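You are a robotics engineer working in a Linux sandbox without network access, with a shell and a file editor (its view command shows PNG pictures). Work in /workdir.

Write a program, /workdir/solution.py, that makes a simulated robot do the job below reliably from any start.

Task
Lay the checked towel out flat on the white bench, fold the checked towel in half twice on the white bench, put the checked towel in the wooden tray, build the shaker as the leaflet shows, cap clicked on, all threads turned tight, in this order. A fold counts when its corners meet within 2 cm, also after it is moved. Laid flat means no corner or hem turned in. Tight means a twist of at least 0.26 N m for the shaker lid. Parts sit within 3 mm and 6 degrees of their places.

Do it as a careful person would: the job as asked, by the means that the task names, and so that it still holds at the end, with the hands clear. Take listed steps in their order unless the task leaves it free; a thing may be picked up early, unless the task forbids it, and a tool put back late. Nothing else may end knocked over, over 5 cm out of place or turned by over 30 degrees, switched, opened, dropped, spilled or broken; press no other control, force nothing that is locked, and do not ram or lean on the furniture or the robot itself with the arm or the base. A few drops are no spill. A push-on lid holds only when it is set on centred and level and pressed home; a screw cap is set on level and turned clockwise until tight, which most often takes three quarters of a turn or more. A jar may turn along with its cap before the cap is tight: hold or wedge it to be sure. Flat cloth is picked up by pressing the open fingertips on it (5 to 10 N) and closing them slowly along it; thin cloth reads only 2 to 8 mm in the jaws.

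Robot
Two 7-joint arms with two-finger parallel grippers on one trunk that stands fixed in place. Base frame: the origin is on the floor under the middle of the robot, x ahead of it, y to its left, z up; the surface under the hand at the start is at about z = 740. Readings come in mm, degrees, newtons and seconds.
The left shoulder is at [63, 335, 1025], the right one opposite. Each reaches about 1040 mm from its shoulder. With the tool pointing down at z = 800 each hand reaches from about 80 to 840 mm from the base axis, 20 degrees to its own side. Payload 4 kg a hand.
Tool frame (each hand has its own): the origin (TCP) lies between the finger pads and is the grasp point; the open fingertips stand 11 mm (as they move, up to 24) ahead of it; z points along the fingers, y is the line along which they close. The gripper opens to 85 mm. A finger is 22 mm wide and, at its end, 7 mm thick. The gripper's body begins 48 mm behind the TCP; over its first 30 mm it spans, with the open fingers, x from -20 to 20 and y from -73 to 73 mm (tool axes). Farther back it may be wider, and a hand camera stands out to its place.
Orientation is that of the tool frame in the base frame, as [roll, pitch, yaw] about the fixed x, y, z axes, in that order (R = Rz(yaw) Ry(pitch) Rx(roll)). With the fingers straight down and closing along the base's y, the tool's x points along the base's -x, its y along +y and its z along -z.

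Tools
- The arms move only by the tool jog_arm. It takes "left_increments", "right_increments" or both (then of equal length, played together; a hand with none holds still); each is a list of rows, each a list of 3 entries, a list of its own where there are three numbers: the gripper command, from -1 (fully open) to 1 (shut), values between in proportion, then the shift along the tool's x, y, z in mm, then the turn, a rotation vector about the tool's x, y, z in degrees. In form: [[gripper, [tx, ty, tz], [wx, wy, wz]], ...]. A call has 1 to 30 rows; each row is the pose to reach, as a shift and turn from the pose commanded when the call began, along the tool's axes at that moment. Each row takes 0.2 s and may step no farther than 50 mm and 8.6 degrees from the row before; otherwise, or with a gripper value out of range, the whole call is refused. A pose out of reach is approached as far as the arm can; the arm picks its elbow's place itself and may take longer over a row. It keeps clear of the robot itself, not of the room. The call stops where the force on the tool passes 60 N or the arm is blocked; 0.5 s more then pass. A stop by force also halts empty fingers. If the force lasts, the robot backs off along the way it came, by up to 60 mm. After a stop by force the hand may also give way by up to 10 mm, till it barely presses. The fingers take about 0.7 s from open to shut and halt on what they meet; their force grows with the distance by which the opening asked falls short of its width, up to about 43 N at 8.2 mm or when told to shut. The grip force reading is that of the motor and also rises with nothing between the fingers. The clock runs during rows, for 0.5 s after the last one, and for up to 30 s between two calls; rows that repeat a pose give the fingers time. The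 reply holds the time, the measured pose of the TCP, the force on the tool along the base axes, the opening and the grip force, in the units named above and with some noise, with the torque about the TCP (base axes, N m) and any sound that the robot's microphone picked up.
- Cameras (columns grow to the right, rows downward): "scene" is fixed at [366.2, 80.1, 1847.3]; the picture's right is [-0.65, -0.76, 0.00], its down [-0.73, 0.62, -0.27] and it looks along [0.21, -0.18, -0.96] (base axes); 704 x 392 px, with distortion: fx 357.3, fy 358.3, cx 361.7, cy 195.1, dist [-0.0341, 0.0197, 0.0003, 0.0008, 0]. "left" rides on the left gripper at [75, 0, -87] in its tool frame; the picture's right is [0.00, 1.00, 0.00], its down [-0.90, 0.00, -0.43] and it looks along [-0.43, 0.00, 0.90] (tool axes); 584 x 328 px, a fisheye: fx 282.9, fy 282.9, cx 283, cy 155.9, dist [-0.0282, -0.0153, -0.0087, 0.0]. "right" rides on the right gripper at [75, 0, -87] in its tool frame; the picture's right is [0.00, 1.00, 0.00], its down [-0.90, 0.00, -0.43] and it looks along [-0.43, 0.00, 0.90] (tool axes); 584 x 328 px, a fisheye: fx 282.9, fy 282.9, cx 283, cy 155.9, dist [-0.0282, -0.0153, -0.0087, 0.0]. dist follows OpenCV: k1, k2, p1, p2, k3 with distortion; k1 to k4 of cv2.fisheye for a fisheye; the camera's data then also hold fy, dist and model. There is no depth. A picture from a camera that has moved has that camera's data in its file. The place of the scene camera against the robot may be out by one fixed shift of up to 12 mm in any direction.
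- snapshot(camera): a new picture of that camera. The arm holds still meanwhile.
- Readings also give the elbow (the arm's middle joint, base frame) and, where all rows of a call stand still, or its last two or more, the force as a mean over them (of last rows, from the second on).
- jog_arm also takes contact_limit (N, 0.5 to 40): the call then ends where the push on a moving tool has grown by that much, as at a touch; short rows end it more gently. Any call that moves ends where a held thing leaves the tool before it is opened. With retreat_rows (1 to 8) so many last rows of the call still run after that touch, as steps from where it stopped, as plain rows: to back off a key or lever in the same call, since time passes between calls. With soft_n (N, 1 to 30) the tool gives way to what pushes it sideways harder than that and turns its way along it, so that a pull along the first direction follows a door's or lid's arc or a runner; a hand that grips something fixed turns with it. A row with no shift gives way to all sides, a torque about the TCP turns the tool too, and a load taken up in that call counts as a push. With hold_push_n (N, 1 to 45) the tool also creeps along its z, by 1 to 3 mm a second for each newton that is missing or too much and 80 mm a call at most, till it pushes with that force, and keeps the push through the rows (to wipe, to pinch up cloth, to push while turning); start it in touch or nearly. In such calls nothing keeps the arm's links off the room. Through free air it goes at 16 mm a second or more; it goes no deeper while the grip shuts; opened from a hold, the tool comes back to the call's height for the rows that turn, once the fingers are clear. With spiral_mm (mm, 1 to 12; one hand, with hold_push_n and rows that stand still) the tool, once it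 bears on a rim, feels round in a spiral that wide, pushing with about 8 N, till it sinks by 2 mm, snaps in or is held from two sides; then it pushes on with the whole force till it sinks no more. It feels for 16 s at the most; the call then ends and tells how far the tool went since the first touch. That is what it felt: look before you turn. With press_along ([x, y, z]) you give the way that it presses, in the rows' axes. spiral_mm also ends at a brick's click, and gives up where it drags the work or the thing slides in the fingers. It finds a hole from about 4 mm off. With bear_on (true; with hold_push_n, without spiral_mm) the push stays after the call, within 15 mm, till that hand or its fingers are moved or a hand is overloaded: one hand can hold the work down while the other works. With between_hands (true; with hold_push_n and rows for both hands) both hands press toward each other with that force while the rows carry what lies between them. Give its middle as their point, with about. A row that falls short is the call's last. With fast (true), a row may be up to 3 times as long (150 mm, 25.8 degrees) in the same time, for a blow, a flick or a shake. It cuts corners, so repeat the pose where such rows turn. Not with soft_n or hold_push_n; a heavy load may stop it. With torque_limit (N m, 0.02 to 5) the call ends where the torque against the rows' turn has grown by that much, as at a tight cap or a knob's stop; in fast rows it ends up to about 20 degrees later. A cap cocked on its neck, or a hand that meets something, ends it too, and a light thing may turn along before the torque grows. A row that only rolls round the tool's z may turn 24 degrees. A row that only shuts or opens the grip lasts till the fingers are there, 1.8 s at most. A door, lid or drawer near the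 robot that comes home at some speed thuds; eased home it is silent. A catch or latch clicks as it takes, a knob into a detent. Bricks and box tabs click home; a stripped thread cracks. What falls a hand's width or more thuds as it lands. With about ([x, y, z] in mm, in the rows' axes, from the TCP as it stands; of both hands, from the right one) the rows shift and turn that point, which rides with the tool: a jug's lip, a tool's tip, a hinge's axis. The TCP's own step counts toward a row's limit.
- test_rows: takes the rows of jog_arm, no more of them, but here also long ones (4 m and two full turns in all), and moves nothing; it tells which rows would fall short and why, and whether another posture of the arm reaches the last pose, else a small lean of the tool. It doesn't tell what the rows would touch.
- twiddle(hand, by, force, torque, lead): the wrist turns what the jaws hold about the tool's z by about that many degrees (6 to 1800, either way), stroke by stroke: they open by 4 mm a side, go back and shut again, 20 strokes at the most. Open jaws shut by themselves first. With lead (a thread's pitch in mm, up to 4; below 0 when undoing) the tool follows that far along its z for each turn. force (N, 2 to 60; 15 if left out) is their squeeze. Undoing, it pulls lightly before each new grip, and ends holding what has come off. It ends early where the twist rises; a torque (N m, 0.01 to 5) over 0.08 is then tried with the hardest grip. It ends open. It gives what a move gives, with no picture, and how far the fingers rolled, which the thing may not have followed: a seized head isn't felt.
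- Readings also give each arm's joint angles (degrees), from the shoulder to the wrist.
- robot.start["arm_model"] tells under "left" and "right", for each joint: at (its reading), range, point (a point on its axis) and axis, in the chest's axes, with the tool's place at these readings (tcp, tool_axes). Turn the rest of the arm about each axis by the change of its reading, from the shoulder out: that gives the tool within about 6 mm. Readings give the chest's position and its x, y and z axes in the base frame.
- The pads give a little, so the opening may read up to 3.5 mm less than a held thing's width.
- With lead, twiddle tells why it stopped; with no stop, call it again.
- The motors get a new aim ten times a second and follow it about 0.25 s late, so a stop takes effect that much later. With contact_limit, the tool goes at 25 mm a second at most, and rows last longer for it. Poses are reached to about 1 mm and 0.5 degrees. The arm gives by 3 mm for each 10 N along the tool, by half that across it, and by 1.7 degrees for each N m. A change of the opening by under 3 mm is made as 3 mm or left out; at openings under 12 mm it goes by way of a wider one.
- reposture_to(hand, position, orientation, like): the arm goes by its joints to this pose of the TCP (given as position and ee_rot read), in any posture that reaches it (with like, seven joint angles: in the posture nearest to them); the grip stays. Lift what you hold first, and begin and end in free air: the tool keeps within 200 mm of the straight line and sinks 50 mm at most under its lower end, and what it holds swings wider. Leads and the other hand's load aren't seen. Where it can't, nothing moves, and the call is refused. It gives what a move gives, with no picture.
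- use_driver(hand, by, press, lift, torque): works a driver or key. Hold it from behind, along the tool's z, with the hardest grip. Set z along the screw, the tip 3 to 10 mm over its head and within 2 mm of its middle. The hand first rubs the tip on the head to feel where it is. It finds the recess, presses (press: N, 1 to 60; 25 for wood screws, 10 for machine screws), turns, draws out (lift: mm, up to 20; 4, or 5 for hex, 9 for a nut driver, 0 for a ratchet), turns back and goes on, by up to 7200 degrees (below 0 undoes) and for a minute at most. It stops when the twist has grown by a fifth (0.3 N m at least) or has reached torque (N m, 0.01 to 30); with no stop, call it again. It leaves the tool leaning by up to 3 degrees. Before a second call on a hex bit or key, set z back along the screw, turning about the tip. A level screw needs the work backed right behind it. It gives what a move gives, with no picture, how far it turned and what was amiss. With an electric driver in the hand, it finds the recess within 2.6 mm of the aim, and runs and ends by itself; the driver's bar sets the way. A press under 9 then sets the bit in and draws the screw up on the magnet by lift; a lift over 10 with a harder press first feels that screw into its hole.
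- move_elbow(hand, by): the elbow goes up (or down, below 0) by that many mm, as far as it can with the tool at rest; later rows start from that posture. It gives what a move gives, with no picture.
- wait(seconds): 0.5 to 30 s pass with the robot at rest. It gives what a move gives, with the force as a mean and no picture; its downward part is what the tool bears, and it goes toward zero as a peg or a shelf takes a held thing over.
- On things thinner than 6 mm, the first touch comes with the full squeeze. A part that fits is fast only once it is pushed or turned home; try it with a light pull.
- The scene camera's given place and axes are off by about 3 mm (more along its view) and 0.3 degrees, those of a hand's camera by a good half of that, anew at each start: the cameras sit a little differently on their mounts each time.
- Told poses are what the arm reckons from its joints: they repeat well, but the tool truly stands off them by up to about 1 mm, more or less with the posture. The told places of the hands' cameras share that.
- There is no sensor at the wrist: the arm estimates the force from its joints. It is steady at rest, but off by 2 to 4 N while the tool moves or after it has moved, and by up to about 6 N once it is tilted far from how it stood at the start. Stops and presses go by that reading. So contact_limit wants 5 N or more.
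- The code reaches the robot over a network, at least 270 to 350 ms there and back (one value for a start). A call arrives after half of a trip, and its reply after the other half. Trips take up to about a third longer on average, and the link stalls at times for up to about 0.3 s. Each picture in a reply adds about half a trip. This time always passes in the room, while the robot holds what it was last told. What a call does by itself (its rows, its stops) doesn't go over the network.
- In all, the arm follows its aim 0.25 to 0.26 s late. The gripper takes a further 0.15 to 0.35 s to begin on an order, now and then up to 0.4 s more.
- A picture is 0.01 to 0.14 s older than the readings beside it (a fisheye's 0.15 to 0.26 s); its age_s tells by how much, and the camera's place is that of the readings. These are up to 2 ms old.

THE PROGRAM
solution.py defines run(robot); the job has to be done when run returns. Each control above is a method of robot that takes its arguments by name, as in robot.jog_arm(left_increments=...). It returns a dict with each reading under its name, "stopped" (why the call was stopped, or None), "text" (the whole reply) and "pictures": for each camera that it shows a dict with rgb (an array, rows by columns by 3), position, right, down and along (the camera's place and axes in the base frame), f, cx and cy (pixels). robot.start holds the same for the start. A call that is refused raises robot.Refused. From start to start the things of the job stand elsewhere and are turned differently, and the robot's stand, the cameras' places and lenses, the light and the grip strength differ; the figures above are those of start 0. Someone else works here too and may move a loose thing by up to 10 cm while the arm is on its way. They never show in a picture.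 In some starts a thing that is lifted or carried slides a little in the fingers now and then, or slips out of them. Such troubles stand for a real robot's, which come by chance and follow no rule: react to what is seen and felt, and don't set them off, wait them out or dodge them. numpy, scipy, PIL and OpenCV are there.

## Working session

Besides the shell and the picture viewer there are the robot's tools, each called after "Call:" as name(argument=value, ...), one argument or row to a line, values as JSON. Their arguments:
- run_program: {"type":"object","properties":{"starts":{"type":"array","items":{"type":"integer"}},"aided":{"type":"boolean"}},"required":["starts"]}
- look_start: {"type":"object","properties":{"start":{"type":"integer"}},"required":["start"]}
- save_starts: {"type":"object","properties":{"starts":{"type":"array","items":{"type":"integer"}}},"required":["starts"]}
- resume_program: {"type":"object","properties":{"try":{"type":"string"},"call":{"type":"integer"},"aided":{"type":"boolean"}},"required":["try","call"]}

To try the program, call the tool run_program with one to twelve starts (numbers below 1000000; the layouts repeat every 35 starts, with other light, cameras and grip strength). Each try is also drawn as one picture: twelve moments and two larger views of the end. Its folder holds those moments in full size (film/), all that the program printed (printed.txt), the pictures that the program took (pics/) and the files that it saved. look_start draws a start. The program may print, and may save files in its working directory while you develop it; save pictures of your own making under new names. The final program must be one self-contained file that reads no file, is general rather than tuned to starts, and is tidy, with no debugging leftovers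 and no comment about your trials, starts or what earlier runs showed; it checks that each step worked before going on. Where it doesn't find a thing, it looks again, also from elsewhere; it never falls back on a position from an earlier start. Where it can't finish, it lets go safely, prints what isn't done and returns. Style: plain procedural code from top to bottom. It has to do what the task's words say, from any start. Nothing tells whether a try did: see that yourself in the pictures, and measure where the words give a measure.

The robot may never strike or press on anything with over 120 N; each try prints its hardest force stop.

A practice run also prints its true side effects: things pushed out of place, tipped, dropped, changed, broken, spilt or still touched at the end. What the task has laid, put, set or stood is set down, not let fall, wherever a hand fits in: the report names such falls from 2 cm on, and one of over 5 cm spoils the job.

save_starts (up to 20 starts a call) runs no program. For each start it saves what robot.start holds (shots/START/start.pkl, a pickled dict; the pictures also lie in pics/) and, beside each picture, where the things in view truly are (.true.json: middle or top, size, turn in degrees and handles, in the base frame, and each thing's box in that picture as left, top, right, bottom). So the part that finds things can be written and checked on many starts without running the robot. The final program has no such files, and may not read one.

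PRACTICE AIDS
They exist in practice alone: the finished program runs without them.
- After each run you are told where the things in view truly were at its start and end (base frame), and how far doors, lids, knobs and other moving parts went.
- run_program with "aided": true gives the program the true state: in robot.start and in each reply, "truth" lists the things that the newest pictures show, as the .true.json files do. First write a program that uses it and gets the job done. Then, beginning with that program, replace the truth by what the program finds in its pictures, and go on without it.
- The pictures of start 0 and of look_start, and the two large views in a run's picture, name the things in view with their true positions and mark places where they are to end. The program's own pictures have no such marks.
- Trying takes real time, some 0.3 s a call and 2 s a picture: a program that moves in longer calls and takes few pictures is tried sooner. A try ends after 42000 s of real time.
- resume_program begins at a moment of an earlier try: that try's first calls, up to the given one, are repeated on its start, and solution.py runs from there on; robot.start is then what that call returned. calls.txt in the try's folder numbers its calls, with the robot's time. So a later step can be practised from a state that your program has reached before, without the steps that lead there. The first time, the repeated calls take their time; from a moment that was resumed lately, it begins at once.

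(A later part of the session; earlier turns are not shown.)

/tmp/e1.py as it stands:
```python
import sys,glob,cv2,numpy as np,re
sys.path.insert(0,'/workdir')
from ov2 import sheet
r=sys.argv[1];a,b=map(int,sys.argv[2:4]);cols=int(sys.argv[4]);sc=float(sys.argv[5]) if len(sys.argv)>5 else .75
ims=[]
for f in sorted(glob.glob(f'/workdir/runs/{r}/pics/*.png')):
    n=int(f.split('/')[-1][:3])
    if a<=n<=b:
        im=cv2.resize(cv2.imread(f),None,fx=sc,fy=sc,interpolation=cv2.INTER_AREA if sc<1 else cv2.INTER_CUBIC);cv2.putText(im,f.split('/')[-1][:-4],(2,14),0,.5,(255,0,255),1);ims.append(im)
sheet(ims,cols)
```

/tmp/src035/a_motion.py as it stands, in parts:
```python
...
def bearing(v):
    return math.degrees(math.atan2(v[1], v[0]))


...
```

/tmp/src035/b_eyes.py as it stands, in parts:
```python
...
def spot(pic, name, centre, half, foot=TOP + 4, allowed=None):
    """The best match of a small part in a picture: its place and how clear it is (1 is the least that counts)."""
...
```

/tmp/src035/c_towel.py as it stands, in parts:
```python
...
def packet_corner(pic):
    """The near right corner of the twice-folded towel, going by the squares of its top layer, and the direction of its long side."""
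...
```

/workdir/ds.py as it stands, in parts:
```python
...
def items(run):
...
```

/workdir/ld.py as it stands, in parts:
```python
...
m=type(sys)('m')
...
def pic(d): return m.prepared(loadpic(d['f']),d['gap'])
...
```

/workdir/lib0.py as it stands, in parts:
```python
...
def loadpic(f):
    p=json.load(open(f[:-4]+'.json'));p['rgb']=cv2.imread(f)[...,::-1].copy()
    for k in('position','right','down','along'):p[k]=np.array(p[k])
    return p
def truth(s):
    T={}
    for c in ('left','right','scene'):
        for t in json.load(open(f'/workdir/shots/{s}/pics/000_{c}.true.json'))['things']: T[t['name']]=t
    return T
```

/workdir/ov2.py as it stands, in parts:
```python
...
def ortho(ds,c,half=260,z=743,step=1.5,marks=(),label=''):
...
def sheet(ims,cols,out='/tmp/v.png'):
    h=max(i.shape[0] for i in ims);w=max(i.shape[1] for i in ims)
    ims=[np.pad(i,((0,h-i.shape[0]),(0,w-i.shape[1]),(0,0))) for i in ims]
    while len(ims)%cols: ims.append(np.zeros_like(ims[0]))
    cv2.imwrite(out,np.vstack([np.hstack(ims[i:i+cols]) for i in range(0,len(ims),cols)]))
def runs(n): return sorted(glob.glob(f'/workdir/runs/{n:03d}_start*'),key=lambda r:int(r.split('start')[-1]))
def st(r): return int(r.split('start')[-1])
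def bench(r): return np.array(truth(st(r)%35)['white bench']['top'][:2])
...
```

```bash
cd /workdir; python3 - <<'E'
import json,glob
for f in glob.glob('shots/24/pics/*scene*.true.json'):
    d=json.load(open(f))
    for t in (d if isinstance(d,list) else d.get('things',d)):
        if any(k in t['name'] for k in ('ring','lid','cap','bottle','strainer','ball')): print(t)
E
python3 /tmp/e1.py 035_start1035 160 230 4 0.7
```

```text
{'name': 'shaker bottle', 'centre': [550.0, -448.0, 823.0], 'size': [58.0, 58.0, 150.0], 'yaw': -90.0, 'tilt': 0, 'foot_top_z': [748.0, 898.0], 'box': [392, 96, 414, 138]}
{'name': 'wire mixing ball', 'centre': [370.0, -368.0, 768.0], 'size': [38.0, 38.0, 38.0], 'yaw': -90.0, 'tilt': 0, 'foot_top_z': [749.0, 787.0], 'box': [419, 182, 433, 196]}
{'name': 'strainer', 'centre': [647.0, -388.0, 759.0], 'size': [52.0, 49.0, 39.0], 'yaw': 102.0, 'tilt': 0, 'foot_top_z': [740.0, 779.0], 'box': [354, 110, 372, 128]}
{'name': 'carry ring', 'centre': [467.0, -454.0, 752.0], 'size': [60.0, 87.0, 8.0], 'yaw': 167.0, 'tilt': 0, 'foot_top_z': [748.0, 756.0], 'box': [407, 139, 435, 160]}
{'name': 'shaker lid', 'centre': [375.0, -457.0, 767.0], 'size': [60.0, 60.0, 38.0], 'yaw': -180.0, 'tilt': 0, 'foot_top_z': [748.0, 786.0], 'box': [435, 156, 458, 179]}
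{'name': 'spout cap', 'centre': [680.0, -467.0, 750.0], 'size': [27.0, 27.0, 20.0], 'yaw': -64.0, 'tilt': 0, 'foot_top_z': [740.0, 760.0], 'box': [370, 92, 379, 103]}
```

View /tmp/v.png

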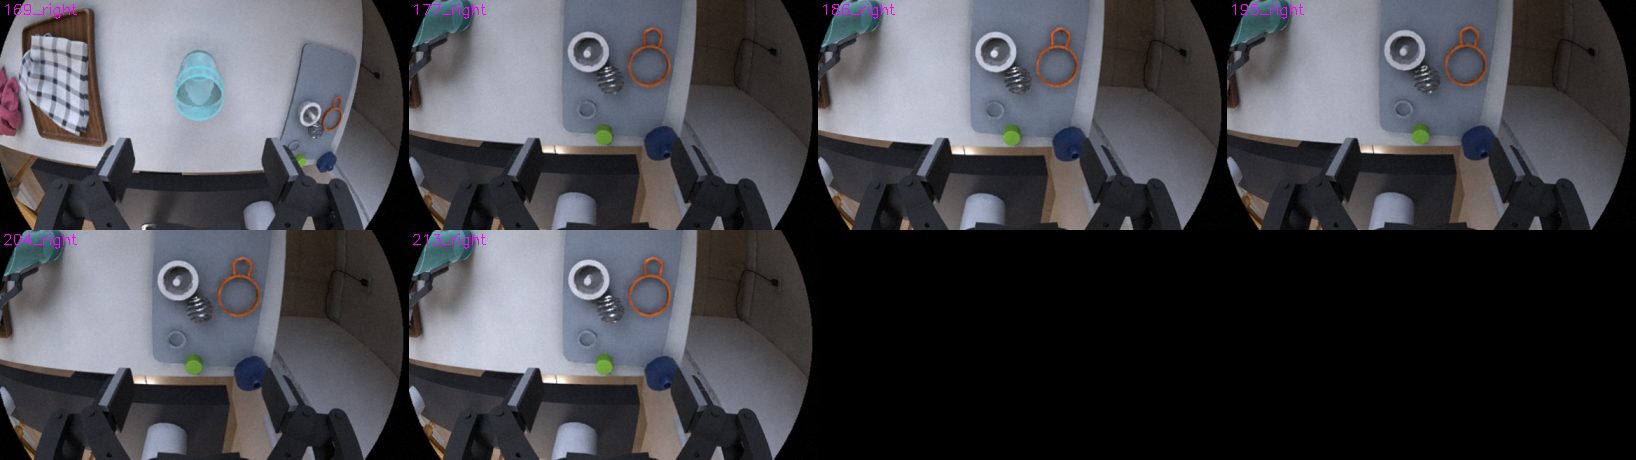

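```bash
cd /workdir; cat ld.py; tail -50 runs/035_start1035/calls.txt | tr '\n' ';'; python3 - <<'E'
import sys;sys.path.insert(0,'/workdir')
from ld import *
T=truth(20)
for k,v in T.items():
    if any(w in k for w in ('ring','lid','cap','bottle','strainer','ball','board')): print(k,{a:b for a,b in v.items() if a not in('box','name')})
for n in (177,186,213):
    p=pic(dict(f=f'runs/035_start1035/pics/{n}_right.png',gap=85));c=np.array(p['position'][:2])-[75,0]
    print(n,c,[(k,*[np.round(x,1) for x in m.spot(p,k,c,110)]) for k in ('ball','strainer','ring')])
E
```

```text
import sys,os,importlib.util,glob,re,json,warnings,numpy as np,cv2
sys.path.insert(0,'/workdir');warnings.simplefilter('ignore')
from lib0 import loadpic,truth
from mont import mont
m=type(sys)('m')
exec(''.join(open('/workdir/src/'+f).read() for f in('a_motion.py','b_eyes.py','c_towel.py','d_shaker.py')),m.__dict__)
m.log=lambda *a:None;m.mark=lambda t:None
def shots(run):
    fs=sorted(glob.glob(run+'/pics/*.png'))[3:];out=[]
    for l in open(run+'/log.txt'):
        k=re.match(r'(\d+) snap (\w+) (\S+) (.*)',l)
        if k:
            if len(out)>=len(fs): break
            out.append(dict(f=fs[len(out)],n=int(k[1]),cam=k[2],gap=float(k[3]),tag=k[4].strip(),at={},run=run))
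        k=re.match(r'\s+TW .* (\[\[.*\]\]) (\S+) (\S+)',l)
        if k: out[-1].update(T=np.array(json.loads(k[1])),open=float(k[2]),top=float(k[3]))
        k=re.match(r'\s+AT (\w+) (\[.*?\]) (\S+) (\S+) (\[.*?\])',l)
        if k: out[-1]['at'][k[1]]=(np.array(json.loads(k[2])),float(k[3]),float(k[4]),json.loads(k[5]))
        k=re.match(r'\s+TR (\[.*?\]) (\S+)',l)
        if k: out[-1]['tray']=(np.array(json.loads(k[1])),float(k[2]))
    return out
def pic(d): return m.prepared(loadpic(d['f']),d['gap'])
def tagged(run,tag): return [d for d in shots(run) if d['tag']==tag]
137 317.1 s jog_arm;138 318.1 s jog_arm;139 318.3 s snapshot;140 325.6 s reposture_to;141 327.2 s jog_arm;142 329.1 s jog_arm;143 331.2 s jog_arm;144 334.0 s reposture_to;145 335.0 s jog_arm;146 335.3 s snapshot;147 341.0 s reposture_to;148 342.4 s jog_arm;149 345.9 s jog_arm;150 347.5 s jog_arm;151 348.5 s jog_arm;152 354.0 s reposture_to;153 355.5 s jog_arm;154 355.8 s snapshot;155 361.5 s reposture_to;156 362.9 s jog_arm;157 366.4 s jog_arm;158 368.0 s jog_arm;159 368.9 s jog_arm;160 374.5 s reposture_to;161 375.9 s jog_arm;162 376.2 s snapshot;163 381.9 s reposture_to;164 383.4 s jog_arm;165 386.9 s jog_arm;166 388.5 s jog_arm;167 389.5 s jog_arm;168 395.0 s reposture_to;169 396.5 s jog_arm;170 396.8 s snapshot;171 402.5 s reposture_to;172 403.9 s jog_arm;173 407.5 s jog_arm;174 409.1 s jog_arm;175 410.2 s jog_arm;176 415.9 s reposture_to;177 417.4 s jog_arm;178 417.7 s snapshot;179 423.4 s reposture_to;180 424.8 s jog_arm;181 428.4 s jog_arm;182 430.0 s jog_arm;183 431.6 s jog_arm;184 433.4 s jog_arm;185 434.9 s jog_arm;186 436.7 s jog_arm;shaker bottle {'centre': [637.0, -453.0, 815.0], 'size': [58.0, 58.0, 150.0], 'yaw': 126.0, 'tilt': 0, 'foot_top_z': [740.0, 890.0]}
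wire mixing ball {'centre': [359.0, -403.0, 767.0], 'size': [38.0, 38.0, 38.0], 'yaw': -75.0, 'tilt': 95, 'foot_top_z': [741.0, 793.0]}
strainer {'centre': [398.0, -375.0, 767.0], 'size': [52.0, 49.0, 39.0], 'yaw': -94.0, 'tilt': 0, 'foot_top_z': [748.0, 787.0]}
carry ring {'centre': [390.0, -458.0, 752.0], 'size': [60.0, 87.0, 8.0], 'yaw': -94.0, 'tilt': 0, 'foot_top_z': [748.0, 756.0]}
shaker lid {'centre': [245.0, -492.0, 763.0], 'size': [60.0, 60.0, 38.0], 'yaw': 131.0, 'tilt': 9, 'foot_top_z': [740.0, 787.0]}
spout cap {'centre': [268.0, -394.0, 758.0], 'size': [27.0, 27.0, 20.0], 'yaw': 14.0, 'tilt': 0, 'foot_top_z': [748.0, 768.0]}
grey draining board {'centre': [395.0, -416.0, 746.0], 'size': [160.0, 270.0, 13.0], 'yaw': -94.0, 'tilt': 0, 'foot_top_z': [740.0, 753.0]}
177 [ 362.8 -397.5] [('ball', array([ 360.8, -401.3]), np.float32(2.0)), ('strainer', array([ 398.5, -374.1]), np.float32(1.8)), ('ring', array([ 376.5, -457.5]), np.float32(2.8))]
186 [ 360.8 -400.6] [('ball', array([ 360.5, -401.3]), np.float32(2.2)), ('strainer', array([ 399.1, -373.8]), np.float32(1.8)), ('ring', array([ 376.5, -457.6]), np.float32(2.8))]
213 [ 361.  -399.9] [('ball', array([ 361.1, -400.8]), np.float32(1.9)), ('strainer', array([ 400.9, -374.2]), np.float32(1.8)), ('ring', array([ 376.8, -457.8]), np.float32(2.8))]
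```

```bash
cd /workdir; grep -B3 -h ">> seat ring" runs/031_start3/log.txt runs/031_start8/log.txt runs/033_start13/log.txt | grep -v '^--' | cut -c1-110 | grep -v hooked; grep -B3 -A3 -h ">> hooked" runs/031_start24/log.txt | cut -c1-250| sed -n 8,30p
```

```text
85 t 182.5 r [578.6, -120.8, 906.6] [180, 0, 0] F [-3.2, 2.0, 0.3] gap 60.0 40.4 q [23, 40, 2, 74, -1, 66, -21
86 t 185.7 r [579.2, -120.3, 883.8] [180, 0, 0] F [-1.5, 2.1, 2.2] gap 60.0 40.0 q [23, 42, 2, 75, -1, 63, -21
    >> seat ring 864.3 [-0.5  0. ]
90 t 195.8 r [581.0, -120.4, 906.7] [-180, 0, 0] F [-1.5, 2.2, 0.2] gap 60.0 40.7 q [23, 41, 2, 73, -1, 66, -2
91 t 199.0 r [581.2, -120.2, 884.3] [180, 0, 0] F [-1.2, 1.2, 1.3] gap 60.0 40.5 q [23, 42, 2, 75, -1, 63, -21
    >> seat ring 864.8 [-0.5  0.1]
95 t 208.8 r [578.1, -120.5, 907.4] [180, 0, 0] F [0.8, 2.1, 0.4] gap 60.0 40.4 q [23, 40, 2, 74, -1, 66, -21]
96 t 212.0 r [578.5, -119.7, 884.7] [180, 0, 0] F [-0.8, 0.9, 1.8] gap 60.0 40.6 q [23, 42, 2, 75, -2, 63, -21
    >> seat ring 865.2 [0.8 0.6]
100 t 221.8 r [579.5, -118.0, 906.0] [180, 0, 0] F [-0.1, 0.2, 0.9] gap 60.0 40.9 q [23, 41, 2, 73, -1, 66, -2
101 t 225.1 r [579.6, -118.4, 883.8] [180, 0, 0] F [-0.5, 1.4, 1.8] gap 60.0 40.4 q [23, 42, 2, 75, -1, 63, -2
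    >> seat ring 864.3 [-0.1 -0.1]
105 t 235.1 r [579.3, -122.2, 905.9] [-180, 0, 0] F [-0.4, 3.9, 0.0] gap 60.0 41.4 q [23, 40, 2, 74, -2, 66, -
106 t 238.4 r [580.0, -121.5, 884.5] [180, 0, 0] F [1.2, 2.2, 1.8] gap 60.0 40.8 q [23, 42, 2, 76, -1, 63, -20
    >> seat ring 865.0 [0.3 0.8]
110 t 248.4 r [578.3, -118.2, 905.9] [180, 0, 0] F [0.3, -0.2, 1.4] gap 60.0 40.9 q [23, 41, 2, 74, -2, 66, -2
111 t 251.7 r [578.1, -118.1, 884.7] [180, 0, 0] F [0.4, -0.2, 1.8] gap 60.0 40.4 q [23, 42, 2, 75, -2, 63, -2
    >> seat ring 865.2 [0.4 0.2]
115 t 261.8 r [581.7, -121.4, 910.1] [-180, 0, 0] F [-2.3, 2.3, 5.4] gap 59.5 40.9 q [23, 40, 2, 73, -2, 66, -
116 t 263.7 r [582.1, -120.3, 903.8] [-180, 0, 0] F [-0.9, 2.2, 1.6] gap 59.5 40.3 q [23, 41, 2, 74, -2, 65, -
    >> seat ring 884.3 [-0.6  2. ]
102 t 236.8 r [579.0, -98.5, 907.3] [180, 0, 0] F [-1.0, -1.0, 1.5] gap 59.9 31.9 q [25, 42, 1, 71, -1, 68, -2
103 t 240.1 r [579.5, -98.3, 884.7] [180, 0, 0] F [-0.3, -1.6, 0.9] gap 59.9 31.5 q [25, 43, 1, 73, -1, 64, -2
    >> seat ring 864.6 [-0.2  0.1]
107 t 250.5 r [581.7, -97.8, 906.2] [180, 0, 0] F [-0.1, -1.3, -0.1] gap 59.9 32.1 q [25, 42, 2, 71, -1, 68, -
108 t 252.9 r [581.1, -98.5, 892.7] [180, 0, 0] F [-1.2, -0.9, 0.2] gap 59.9 31.2 q [25, 43, 2, 72, -1, 66, -2
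    >> seat ring 872.6 [-0.6 -0.1]
122 t 285.4 r [580.0, -99.8, 906.2] [-180, 0, 0] F [3.3, -1.1, 1.0] gap 59.9 31.9 q [24, 42, 1, 72, -1, 66, -2
123 t 287.8 r [579.8, -99.6, 893.0] [-180, 0, 0] F [2.1, 0.2, 0.4] gap 59.9 31.5 q [24, 42, 1, 73, -1, 65, -23
    >> seat ring 873.6 [ 1.1 -0.1]
120 t 280.0 r [531.2, -101.4, 905.9] [180, 0, 0] F [-1.8, -0.6, 0.1] gap 60.1 41.5 q [28, 36, 3, 82, -2, 62, -
121 t 283.3 r [531.4, -101.4, 883.6] [180, 0, 0] F [-1.4, -0.8, -0.7] gap 60.1 41.6 q [28, 38, 3, 84, -2, 59, 
    >> seat ring 864.0 [-0.2 -0.4]
--
    >> got lid 58.8
87 t 201.3 r [531.5, -171.2, 947.3] [-180, 0, -10] F [2.5, 2.0, 1.6] gap 58.8 34.6 q [21, 30, 4, 85, -2, 65, -27] el [259, -259, 1389] trials/bring 
88 t 205.8 r [536.0, -170.6, 914.9] [-180, 0, -10] F [3.0, 0.7, 9.8] gap 58.8 33.9 q [21, 33, 4, 87, -3, 60, -26] el [274, -254, 1379] seat/hook_on 
    >> hooked [3.0, 0.7, 9.8]
89 t 207.4 r [535.3, -171.2, 915.1] [180, 0, -10] F [0.4, -0.4, 2.4] gap 58.8 34.6 q [21, 33, 4, 87, -2, 61, -27] el [274, -253, 1379] seat/sink stopped in row 3 (right hand): the force on the tool changed by as much as was asked; the commanded pose 
    >> seat lid 891.8 [ 1.1 -0.3]
90 snap right 58.8 seat lid
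--
    >> got lid 59.9
105 t 256.6 r [532.0, -171.9, 947.2] [-180, 0, 0] F [-0.6, 0.7, -0.4] gap 59.9 34.6 q [19, 30, 1, 84, -1, 65, -18] el [262, -266, 1388] trials/bring 
106 t 261.0 r [530.1, -171.7, 910.8] [180, 0, 0] F [1.8, 0.0, 1.5] gap 59.9 35.0 q [19, 33, 1, 88, -1, 60, -18] el [276, -260, 1379] seat/hook_on 
    >> hooked [1.8, 0.0, 1.5]
107 t 263.1 r [531.3, -171.7, 905.4] [-180, 0, 0] F [-0.5, 0.1, 0.8] gap 59.9 34.4 q [19, 33, 1, 88, -1, 59, -18] el [278, -260, 1378] seat/sink stopped in row 5 (right hand): the force on the tool changed by as much as was asked; the commanded pose 
    >> seat lid 882.0 [1.1 0.2]
108 snap right 59.9 seat lid
--
109 t 266.8 r [531.6, -172.2, 907.0] [-180, 0, 0] F [2.8, 4.2, 0.3] gap 59.9 34.0 q [19, 33, 1, 88, -1, 59, -18] el [277, -261, 1379] trial_run/trials 
110 t 268.7 r [531.3, -172.2, 952.2] [-180, 0, 0] F [2.5, 1.3, -0.5] gap 59.9 34.5 q [19, 30, 1, 84, -1, 66, -18] el [260, -267, 1389] trial_run/trials 
111 t 273.2 r [532.3, -170.3, 909.5] [-180, 0, 0] F [2.5, 1.6, -0.7] gap 59.9 34.6 q [19, 33, 1, 88, -1, 60, -18] el [277, -259, 1378] seat/hook_on 
    >> hooked [2.5, 1.6, -0.7]
112 t 274.9 r [532.3, -170.5, 907.1] [180, 0, 0] F [2.4, 0.7, -0.6] gap 59.9 34.2 q [19, 33, 1, 88, -1, 60, -18] el [278, -259, 1377] seat/sink stopped in row 4 (right hand): the force on the tool changed by as much as was asked; the commanded pose n
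    >> seat lid 883.7 [ 0.1 -0.6]
```

```bash
cd /workdir; grep -E -A2 "click_on/bear|click_on/sink" runs/03[0-4]*/log.txt runs/027*/log.txt | grep -v -E "snap right|TW|AT (ball|ring|strainer)|TR |^--" | sed -E 's/q \[.*\] el \[[^]]*\]//' | cut -c6-230; grep -h "heard" runs/0[0-3]*/log.txt | sed -E 's/[0-9.]+/N/g' | sort | uniq -c; for s in 1034 1046 1019 1020 1021 1039; do echo $s; tail -22 runs/035_start$s/calls.txt | tr '\n' ';'; echo; done
```

```text
030_start0/log.txt:204 t 549.5 r [581.2, -98.8, 920.1] [-180, -1, 0] F [-10.8, -5.5, 44.2] gap 26.5 42.9  click_on/bear 
030_start0/log.txt-    !! heard: snap
030_start1/log.txt:168 t 453.7 r [581.5, -99.3, 920.8] [-180, -1, 0] F [-9.0, -2.8, 43.7] gap 26.9 39.8  click_on/bear 
030_start1/log.txt-    !! heard: snap
030_start11/log.txt:254 t 661.2 r [533.7, -224.5, 920.0] [-180, -1, 0] F [-11.5, -4.0, 44.4] gap 26.5 39.7  click_on/bear 
030_start11/log.txt-    !! heard: snap
030_start16/log.txt:188 t 489.1 r [582.3, -164.6, 920.5] [-180, -1, 0] F [-8.9, -5.5, 44.4] gap 26.9 38.8  click_on/bear 
030_start16/log.txt-    !! heard: snap
030_start17/log.txt:243 t 635.7 r [480.4, -197.3, 920.1] [-180, -1, 0] F [-7.8, -1.7, 44.1] gap 26.4 40.9  click_on/bear 
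030_start17/log.txt-    !! heard: snap
030_start9/log.txt:247 t 627.6 r [534.0, -199.4, 920.1] [180, -1, 0] F [-11.5, -3.6, 45.4] gap 26.9 41.6  click_on/bear 
030_start9/log.txt-    !! heard: snap
033_start13/log.txt:170 t 456.9 r [533.9, -101.5, 919.5] [-180, -1, 0] F [-8.4, -5.9, 45.3] gap 26.4 41.8  click_on/bear 
033_start13/log.txt-    !! heard: snap
033_start16/log.txt:135 t 369.8 r [582.3, -163.6, 920.6] [-180, -1, 0] F [-9.5, -1.4, 46.4] gap 26.9 39.0  click_on/bear 
033_start16/log.txt-    !! heard: snap
033_start29/log.txt:172 t 430.9 r [581.2, -69.8, 919.5] [-180, -1, 0] F [-7.4, -4.1, 46.1] gap 26.5 42.0  click_on/bear 
033_start29/log.txt-    !! heard: snap
033_start3/log.txt:146 t 383.8 r [580.4, -117.9, 920.3] [-180, -1, 0] F [-10.2, -1.2, 45.7] gap 26.9 40.2  click_on/bear 
033_start3/log.txt-    !! heard: snap
     10     !! heard: snap
     14     !! heard: thud
      1     >> heard: snap
      8     >> heard: thud
      1     >> heard: thud, thud
1034
241 654.2 s jog_arm;242 657.5 s jog_arm;243 661.0 s jog_arm;244 663.8 s jog_arm;245 666.2 s jog_arm;246 667.6 s jog_arm;247 669.3 s jog_arm;248 670.8 s jog_arm;249 673.7 s jog_arm;250 675.2 s jog_arm;251 676.3 s jog_arm;252 677.8 s jog_arm;253 680.6 s jog_arm;254 682.1 s jog_arm;255 683.1 s jog_arm;256 684.6 s jog_arm;257 687.4 s jog_arm;258 688.8 s jog_arm;259 690.3 s jog_arm;260 692.1 s jog_arm;261 693.8 s jog_arm;262 695.7 s jog_arm;
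1046
250 660.9 s jog_arm;251 664.1 s jog_arm;252 667.9 s jog_arm;253 670.8 s jog_arm;254 673.2 s jog_arm;255 674.6 s jog_arm;256 676.2 s jog_arm;257 677.8 s jog_arm;258 680.6 s jog_arm;259 682.0 s jog_arm;260 683.0 s jog_arm;261 684.5 s jog_arm;262 687.3 s jog_arm;263 688.7 s jog_arm;264 689.8 s jog_arm;265 691.2 s jog_arm;266 694.0 s jog_arm;267 695.5 s jog_arm;268 696.9 s jog_arm;269 698.7 s jog_arm;270 700.2 s jog_arm;271 702.8 s jog_arm;
1019
214 593.8 s jog_arm;215 599.4 s jog_arm;216 600.7 s jog_arm;217 602.7 s jog_arm;218 606.0 s jog_arm;219 609.0 s jog_arm;220 610.5 s jog_arm;221 612.6 s jog_arm;222 614.2 s jog_arm;223 614.6 s snapshot;224 616.5 s jog_arm;225 622.8 s jog_arm;226 624.1 s jog_arm;227 625.8 s jog_arm;228 629.1 s jog_arm;229 632.6 s jog_arm;230 635.5 s jog_arm;231 638.0 s jog_arm;232 639.3 s jog_arm;233 640.8 s jog_arm;234 642.3 s jog_arm;235 643.7 s jog_arm;
1020
216 576.8 s jog_arm;217 582.6 s jog_arm;218 584.0 s jog_arm;219 585.5 s jog_arm;220 588.5 s jog_arm;221 591.5 s jog_arm;222 592.9 s jog_arm;223 594.9 s jog_arm;224 596.4 s jog_arm;225 596.7 s snapshot;226 598.3 s jog_arm;227 604.4 s jog_arm;228 605.6 s jog_arm;229 607.2 s jog_arm;230 610.4 s jog_arm;231 613.6 s jog_arm;232 616.4 s jog_arm;233 618.7 s jog_arm;234 619.9 s jog_arm;235 621.2 s jog_arm;236 622.6 s jog_arm;237 624.8 s jog_arm;
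1021
230 637.2 s jog_arm;231 643.5 s jog_arm;232 644.7 s jog_arm;233 646.5 s jog_arm;234 648.3 s jog_arm;235 651.7 s jog_arm;236 653.2 s jog_arm;237 655.3 s jog_arm;238 656.9 s jog_arm;239 657.3 s snapshot;240 659.1 s jog_arm;241 665.2 s jog_arm;242 666.5 s jog_arm;243 668.7 s jog_arm;244 672.0 s jog_arm;245 675.5 s jog_arm;246 678.3 s jog_arm;247 680.7 s jog_arm;248 682.0 s jog_arm;249 683.8 s jog_arm;250 685.5 s jog_arm;251 687.0 s jog_arm;
1039
207 556.7 s jog_arm;208 562.9 s jog_arm;209 564.1 s jog_arm;210 565.8 s jog_arm;211 569.0 s jog_arm;212 572.3 s jog_arm;213 573.9 s jog_arm;214 575.9 s jog_arm;215 577.5 s jog_arm;216 577.8 s snapshot;217 579.4 s jog_arm;218 585.4 s jog_arm;219 586.6 s jog_arm;220 588.2 s jog_arm;221 591.2 s jog_arm;222 594.8 s jog_arm;223 597.6 s jog_arm;224 600.0 s jog_arm;225 601.1 s jog_arm;226 602.6 s jog_arm;227 604.0 s jog_arm;228 605.4 s jog_arm;
```

```bash
cd /workdir; python3 /tmp/e1.py 035_start1023 100 165 4 0.7; cat runs/035_start1023/calls.txt | sed -n 100,150p | tr '\n' ';'
```

```text
100 240.7 s snapshot;101 241.2 s snapshot;102 242.9 s jog_arm;103 244.5 s jog_arm;104 248.3 s jog_arm;105 252.2 s jog_arm;106 255.4 s jog_arm;107 257.6 s jog_arm;108 257.9 s snapshot;109 268.5 s reposture_to;110 268.9 s snapshot;111 271.3 s jog_arm;112 278.0 s reposture_to;113 283.4 s jog_arm;114 283.8 s snapshot;115 285.6 s jog_arm;116 286.6 s jog_arm;117 289.3 s jog_arm;118 291.5 s jog_arm;119 294.2 s jog_arm;120 296.2 s jog_arm;121 298.7 s jog_arm;122 303.1 s jog_arm;123 307.4 s jog_arm;124 309.4 s jog_arm;125 315.3 s jog_arm;126 318.8 s jog_arm;127 321.8 s jog_arm;128 322.1 s snapshot;129 323.8 s jog_arm;130 325.3 s jog_arm;131 325.7 s snapshot;132 328.0 s reposture_to;133 329.0 s jog_arm;134 329.4 s snapshot;135 332.4 s jog_arm;136 332.8 s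 snapshot;137 334.9 s reposture_to;138 336.4 s jog_arm;139 340.0 s jog_arm;140 342.1 s jog_arm;141 344.0 s jog_arm;142 347.5 s reposture_to;143 349.6 s jog_arm;144 352.2 s jog_arm;145 353.6 s jog_arm;146 355.3 s jog_arm;147 357.4 s jog_arm;148 358.4 s jog_arm;149 358.8 s snapshot;150 360.1 s jog_arm;
```

View /tmp/v.png

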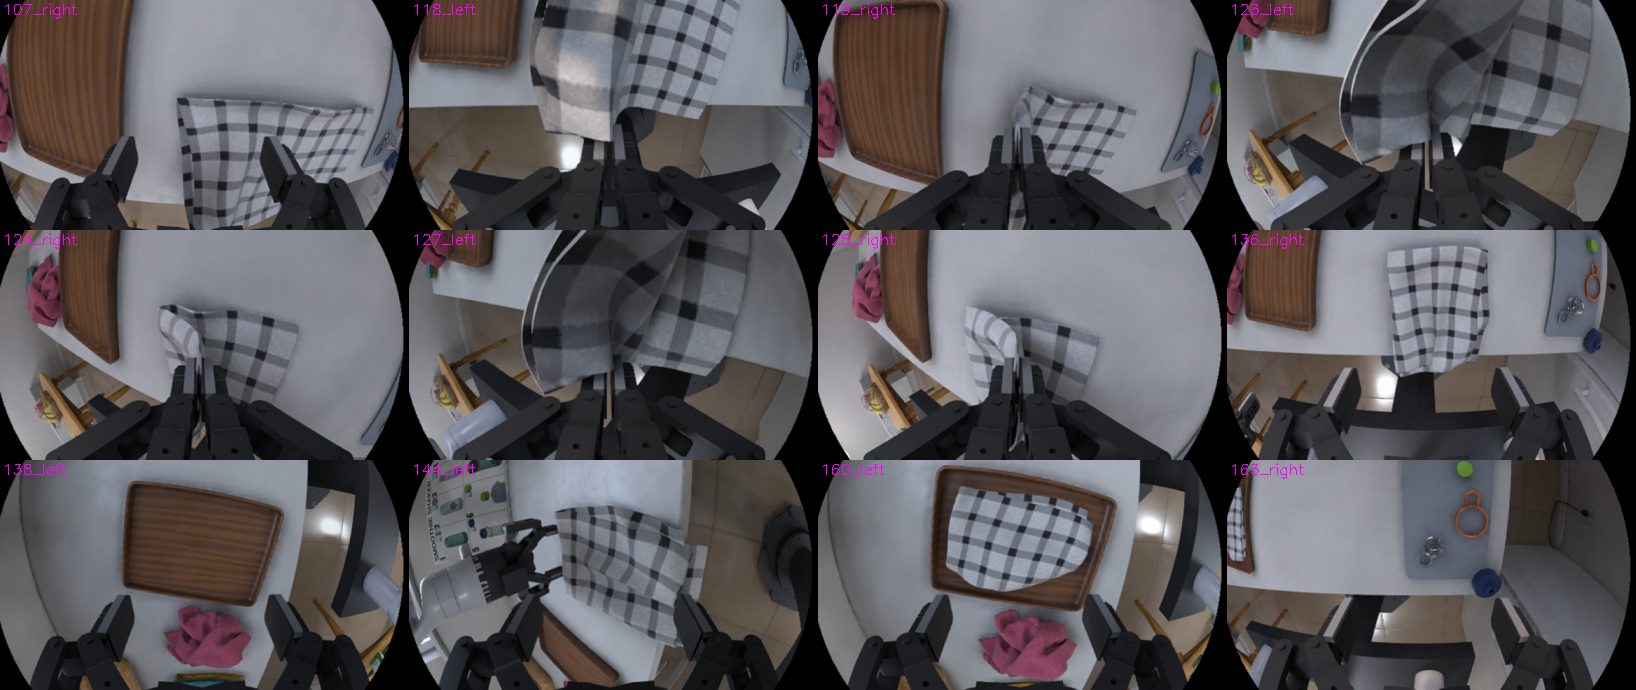

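```bash
cd /workdir; cat > /tmp/f2.py <<'E'
import sys;sys.path.insert(0,'/workdir')
from ov2 import *
# packet views without log
n=int(sys.argv[1]);ims=[]
for r in runs(n):
    b=bench(r);F=sorted(glob.glob(r+'/pics/*.png'))[3:]
    for k,f in enumerate(F):
        p=loadpic(f)
        if 'right' in f and abs(p['position'][2]-1057)<8 and p['right'][1]<-.98 and k>12:
            d=dict(f=f,gap=85);pc=m.packet_corner(pic(d));e=b[0]-350
            c=np.array([e+90,p['position'][1]])
            im=ortho([d],c,170,747,0.85,marks=[((e,c[1]+y),(0,255,0)) for y in (-150,-120,120,150)]+([(pc[0],(0,0,255))] if pc else []),label=f"{st(r)} {f[-13:-10]} e{e:.0f} "+(f"{pc[0][0]-e:.0f} {m.bearing(pc[1]):.0f}" if pc else ''))
            ims.append(im);break
sheet(ims,4)
E
python3 /tmp/f2.py 35
```

```text
(no output)
```

View /tmp/v.png

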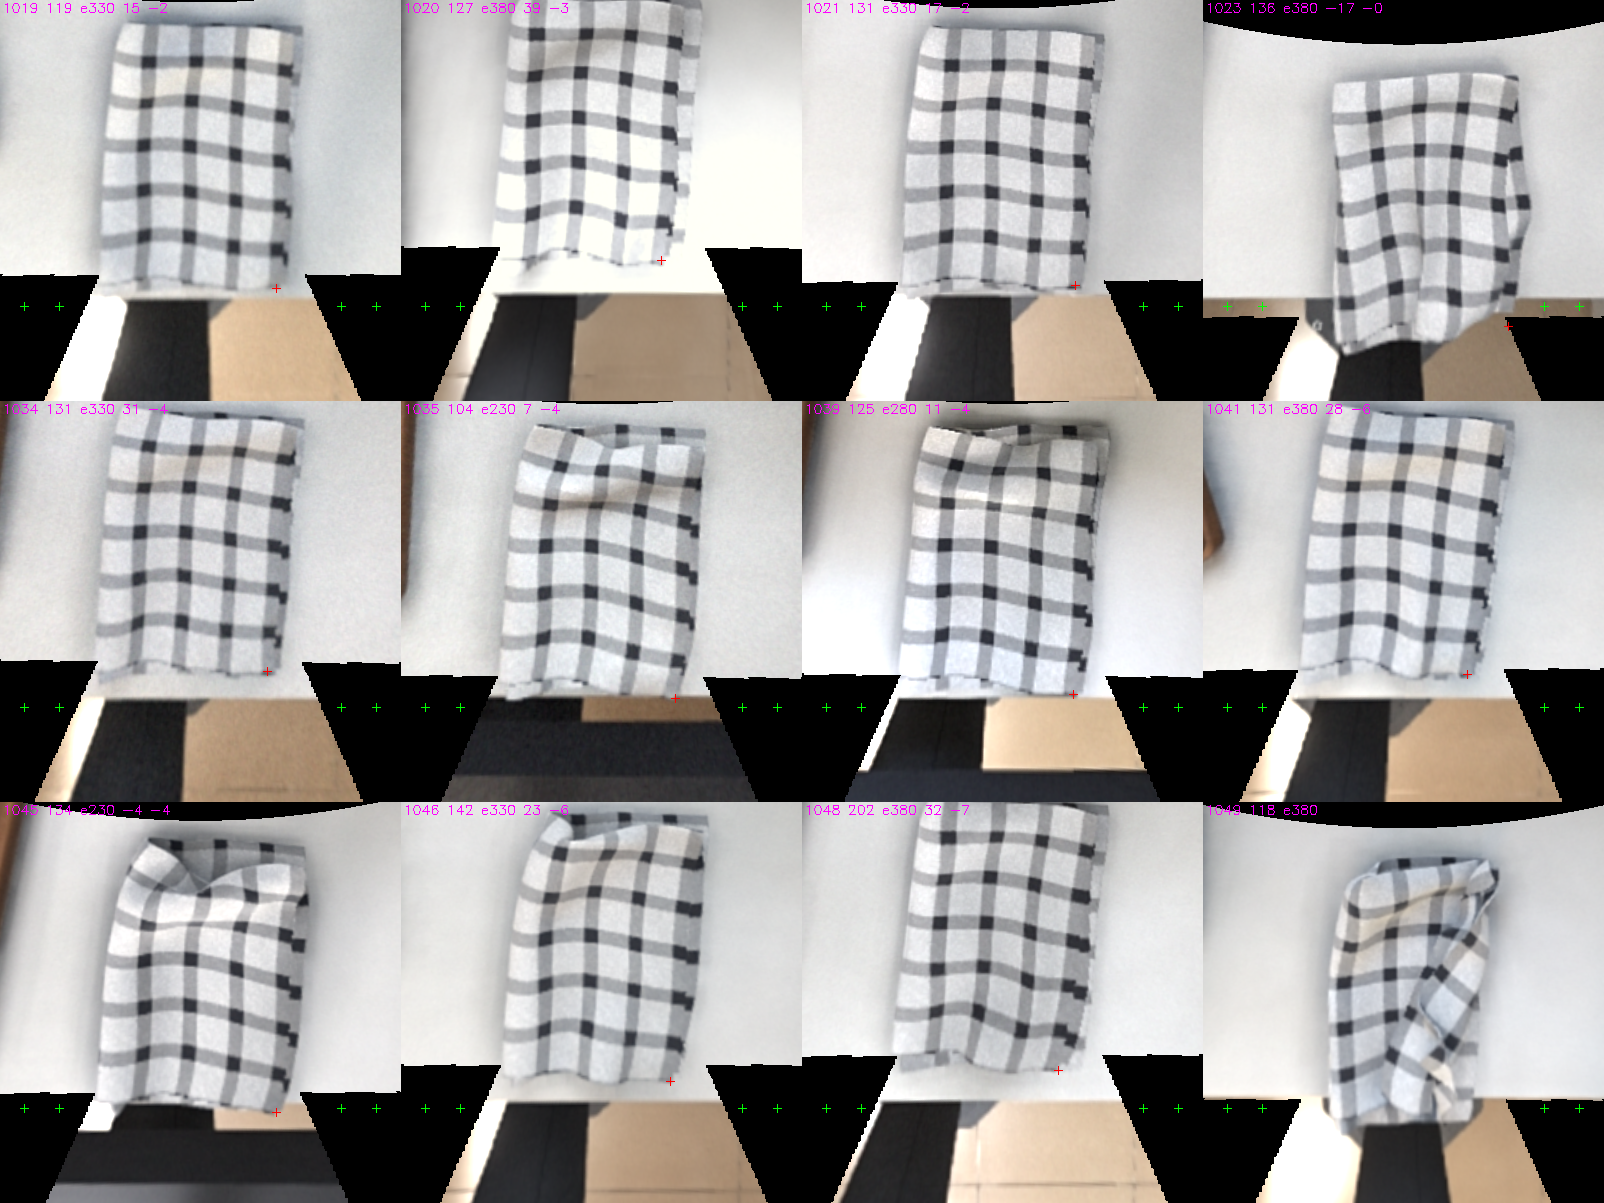

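```bash
cd /workdir; python3 /tmp/e1.py 035_start1023 70 129 4 0.7; cp /tmp/v.png /tmp/v1.png; python3 /tmp/e1.py 035_start1049 55 120 4 0.7; sed -n 66,100p runs/035_start1023/calls.txt | tr '\n' ';'; echo;  sed -n 48,100p runs/035_start1049/calls.txt | tr '\n' ';'
```

```text
66 169.9 s jog_arm;67 172.5 s jog_arm;68 176.9 s jog_arm;69 178.1 s jog_arm;70 179.3 s jog_arm;71 182.2 s jog_arm;72 184.7 s jog_arm;73 187.3 s jog_arm;74 191.8 s jog_arm;75 192.8 s jog_arm;76 194.0 s jog_arm;77 196.8 s jog_arm;78 199.4 s jog_arm;79 202.1 s jog_arm;80 203.5 s jog_arm;81 205.6 s jog_arm;82 207.0 s jog_arm;83 207.4 s snapshot;84 209.4 s jog_arm;85 211.8 s jog_arm;86 215.1 s jog_arm;87 221.9 s jog_arm;88 224.7 s jog_arm;89 226.9 s jog_arm;90 229.6 s jog_arm;91 231.6 s jog_arm;92 231.9 s snapshot;93 232.5 s snapshot;94 234.1 s jog_arm;95 235.8 s jog_arm;96 237.6 s jog_arm;97 237.9 s snapshot;98 238.5 s snapshot;99 240.3 s jog_arm;100 240.7 s snapshot;
48 140.4 s jog_arm;49 143.2 s jog_arm;50 145.6 s jog_arm;51 148.2 s jog_arm;52 152.2 s jog_arm;53 153.2 s jog_arm;54 154.3 s jog_arm;55 157.2 s jog_arm;56 159.6 s jog_arm;57 162.8 s jog_arm;58 166.9 s jog_arm;59 167.9 s jog_arm;60 169.1 s jog_arm;61 171.9 s jog_arm;62 174.3 s jog_arm;63 177.0 s jog_arm;64 179.4 s jog_arm;65 180.8 s jog_arm;66 182.9 s jog_arm;67 184.3 s jog_arm;68 184.7 s snapshot;69 186.3 s jog_arm;70 188.8 s jog_arm;71 192.2 s jog_arm;72 194.4 s jog_arm;73 196.5 s jog_arm;74 199.1 s jog_arm;75 201.1 s jog_arm;76 201.4 s snapshot;77 202.0 s snapshot;78 203.4 s jog_arm;79 205.1 s jog_arm;80 207.0 s jog_arm;81 207.3 s snapshot;82 207.8 s snapshot;83 209.7 s jog_arm;84 210.1 s snapshot;85 210.6 s snapshot;86 212.2 s jog_arm;87 213.7 s jog_arm;88 217.5 s jog_arm;89 221.5 s jog_arm;90 224.1 s jog_arm;91 226.9 s jog_arm;92 227.2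 s snapshot;93 228.8 s jog_arm;94 229.2 s snapshot;95 230.6 s jog_arm;96 231.0 s snapshot;97 232.3 s jog_arm;98 234.1 s jog_arm;99 235.2 s jog_arm;100 237.0 s jog_arm;
```

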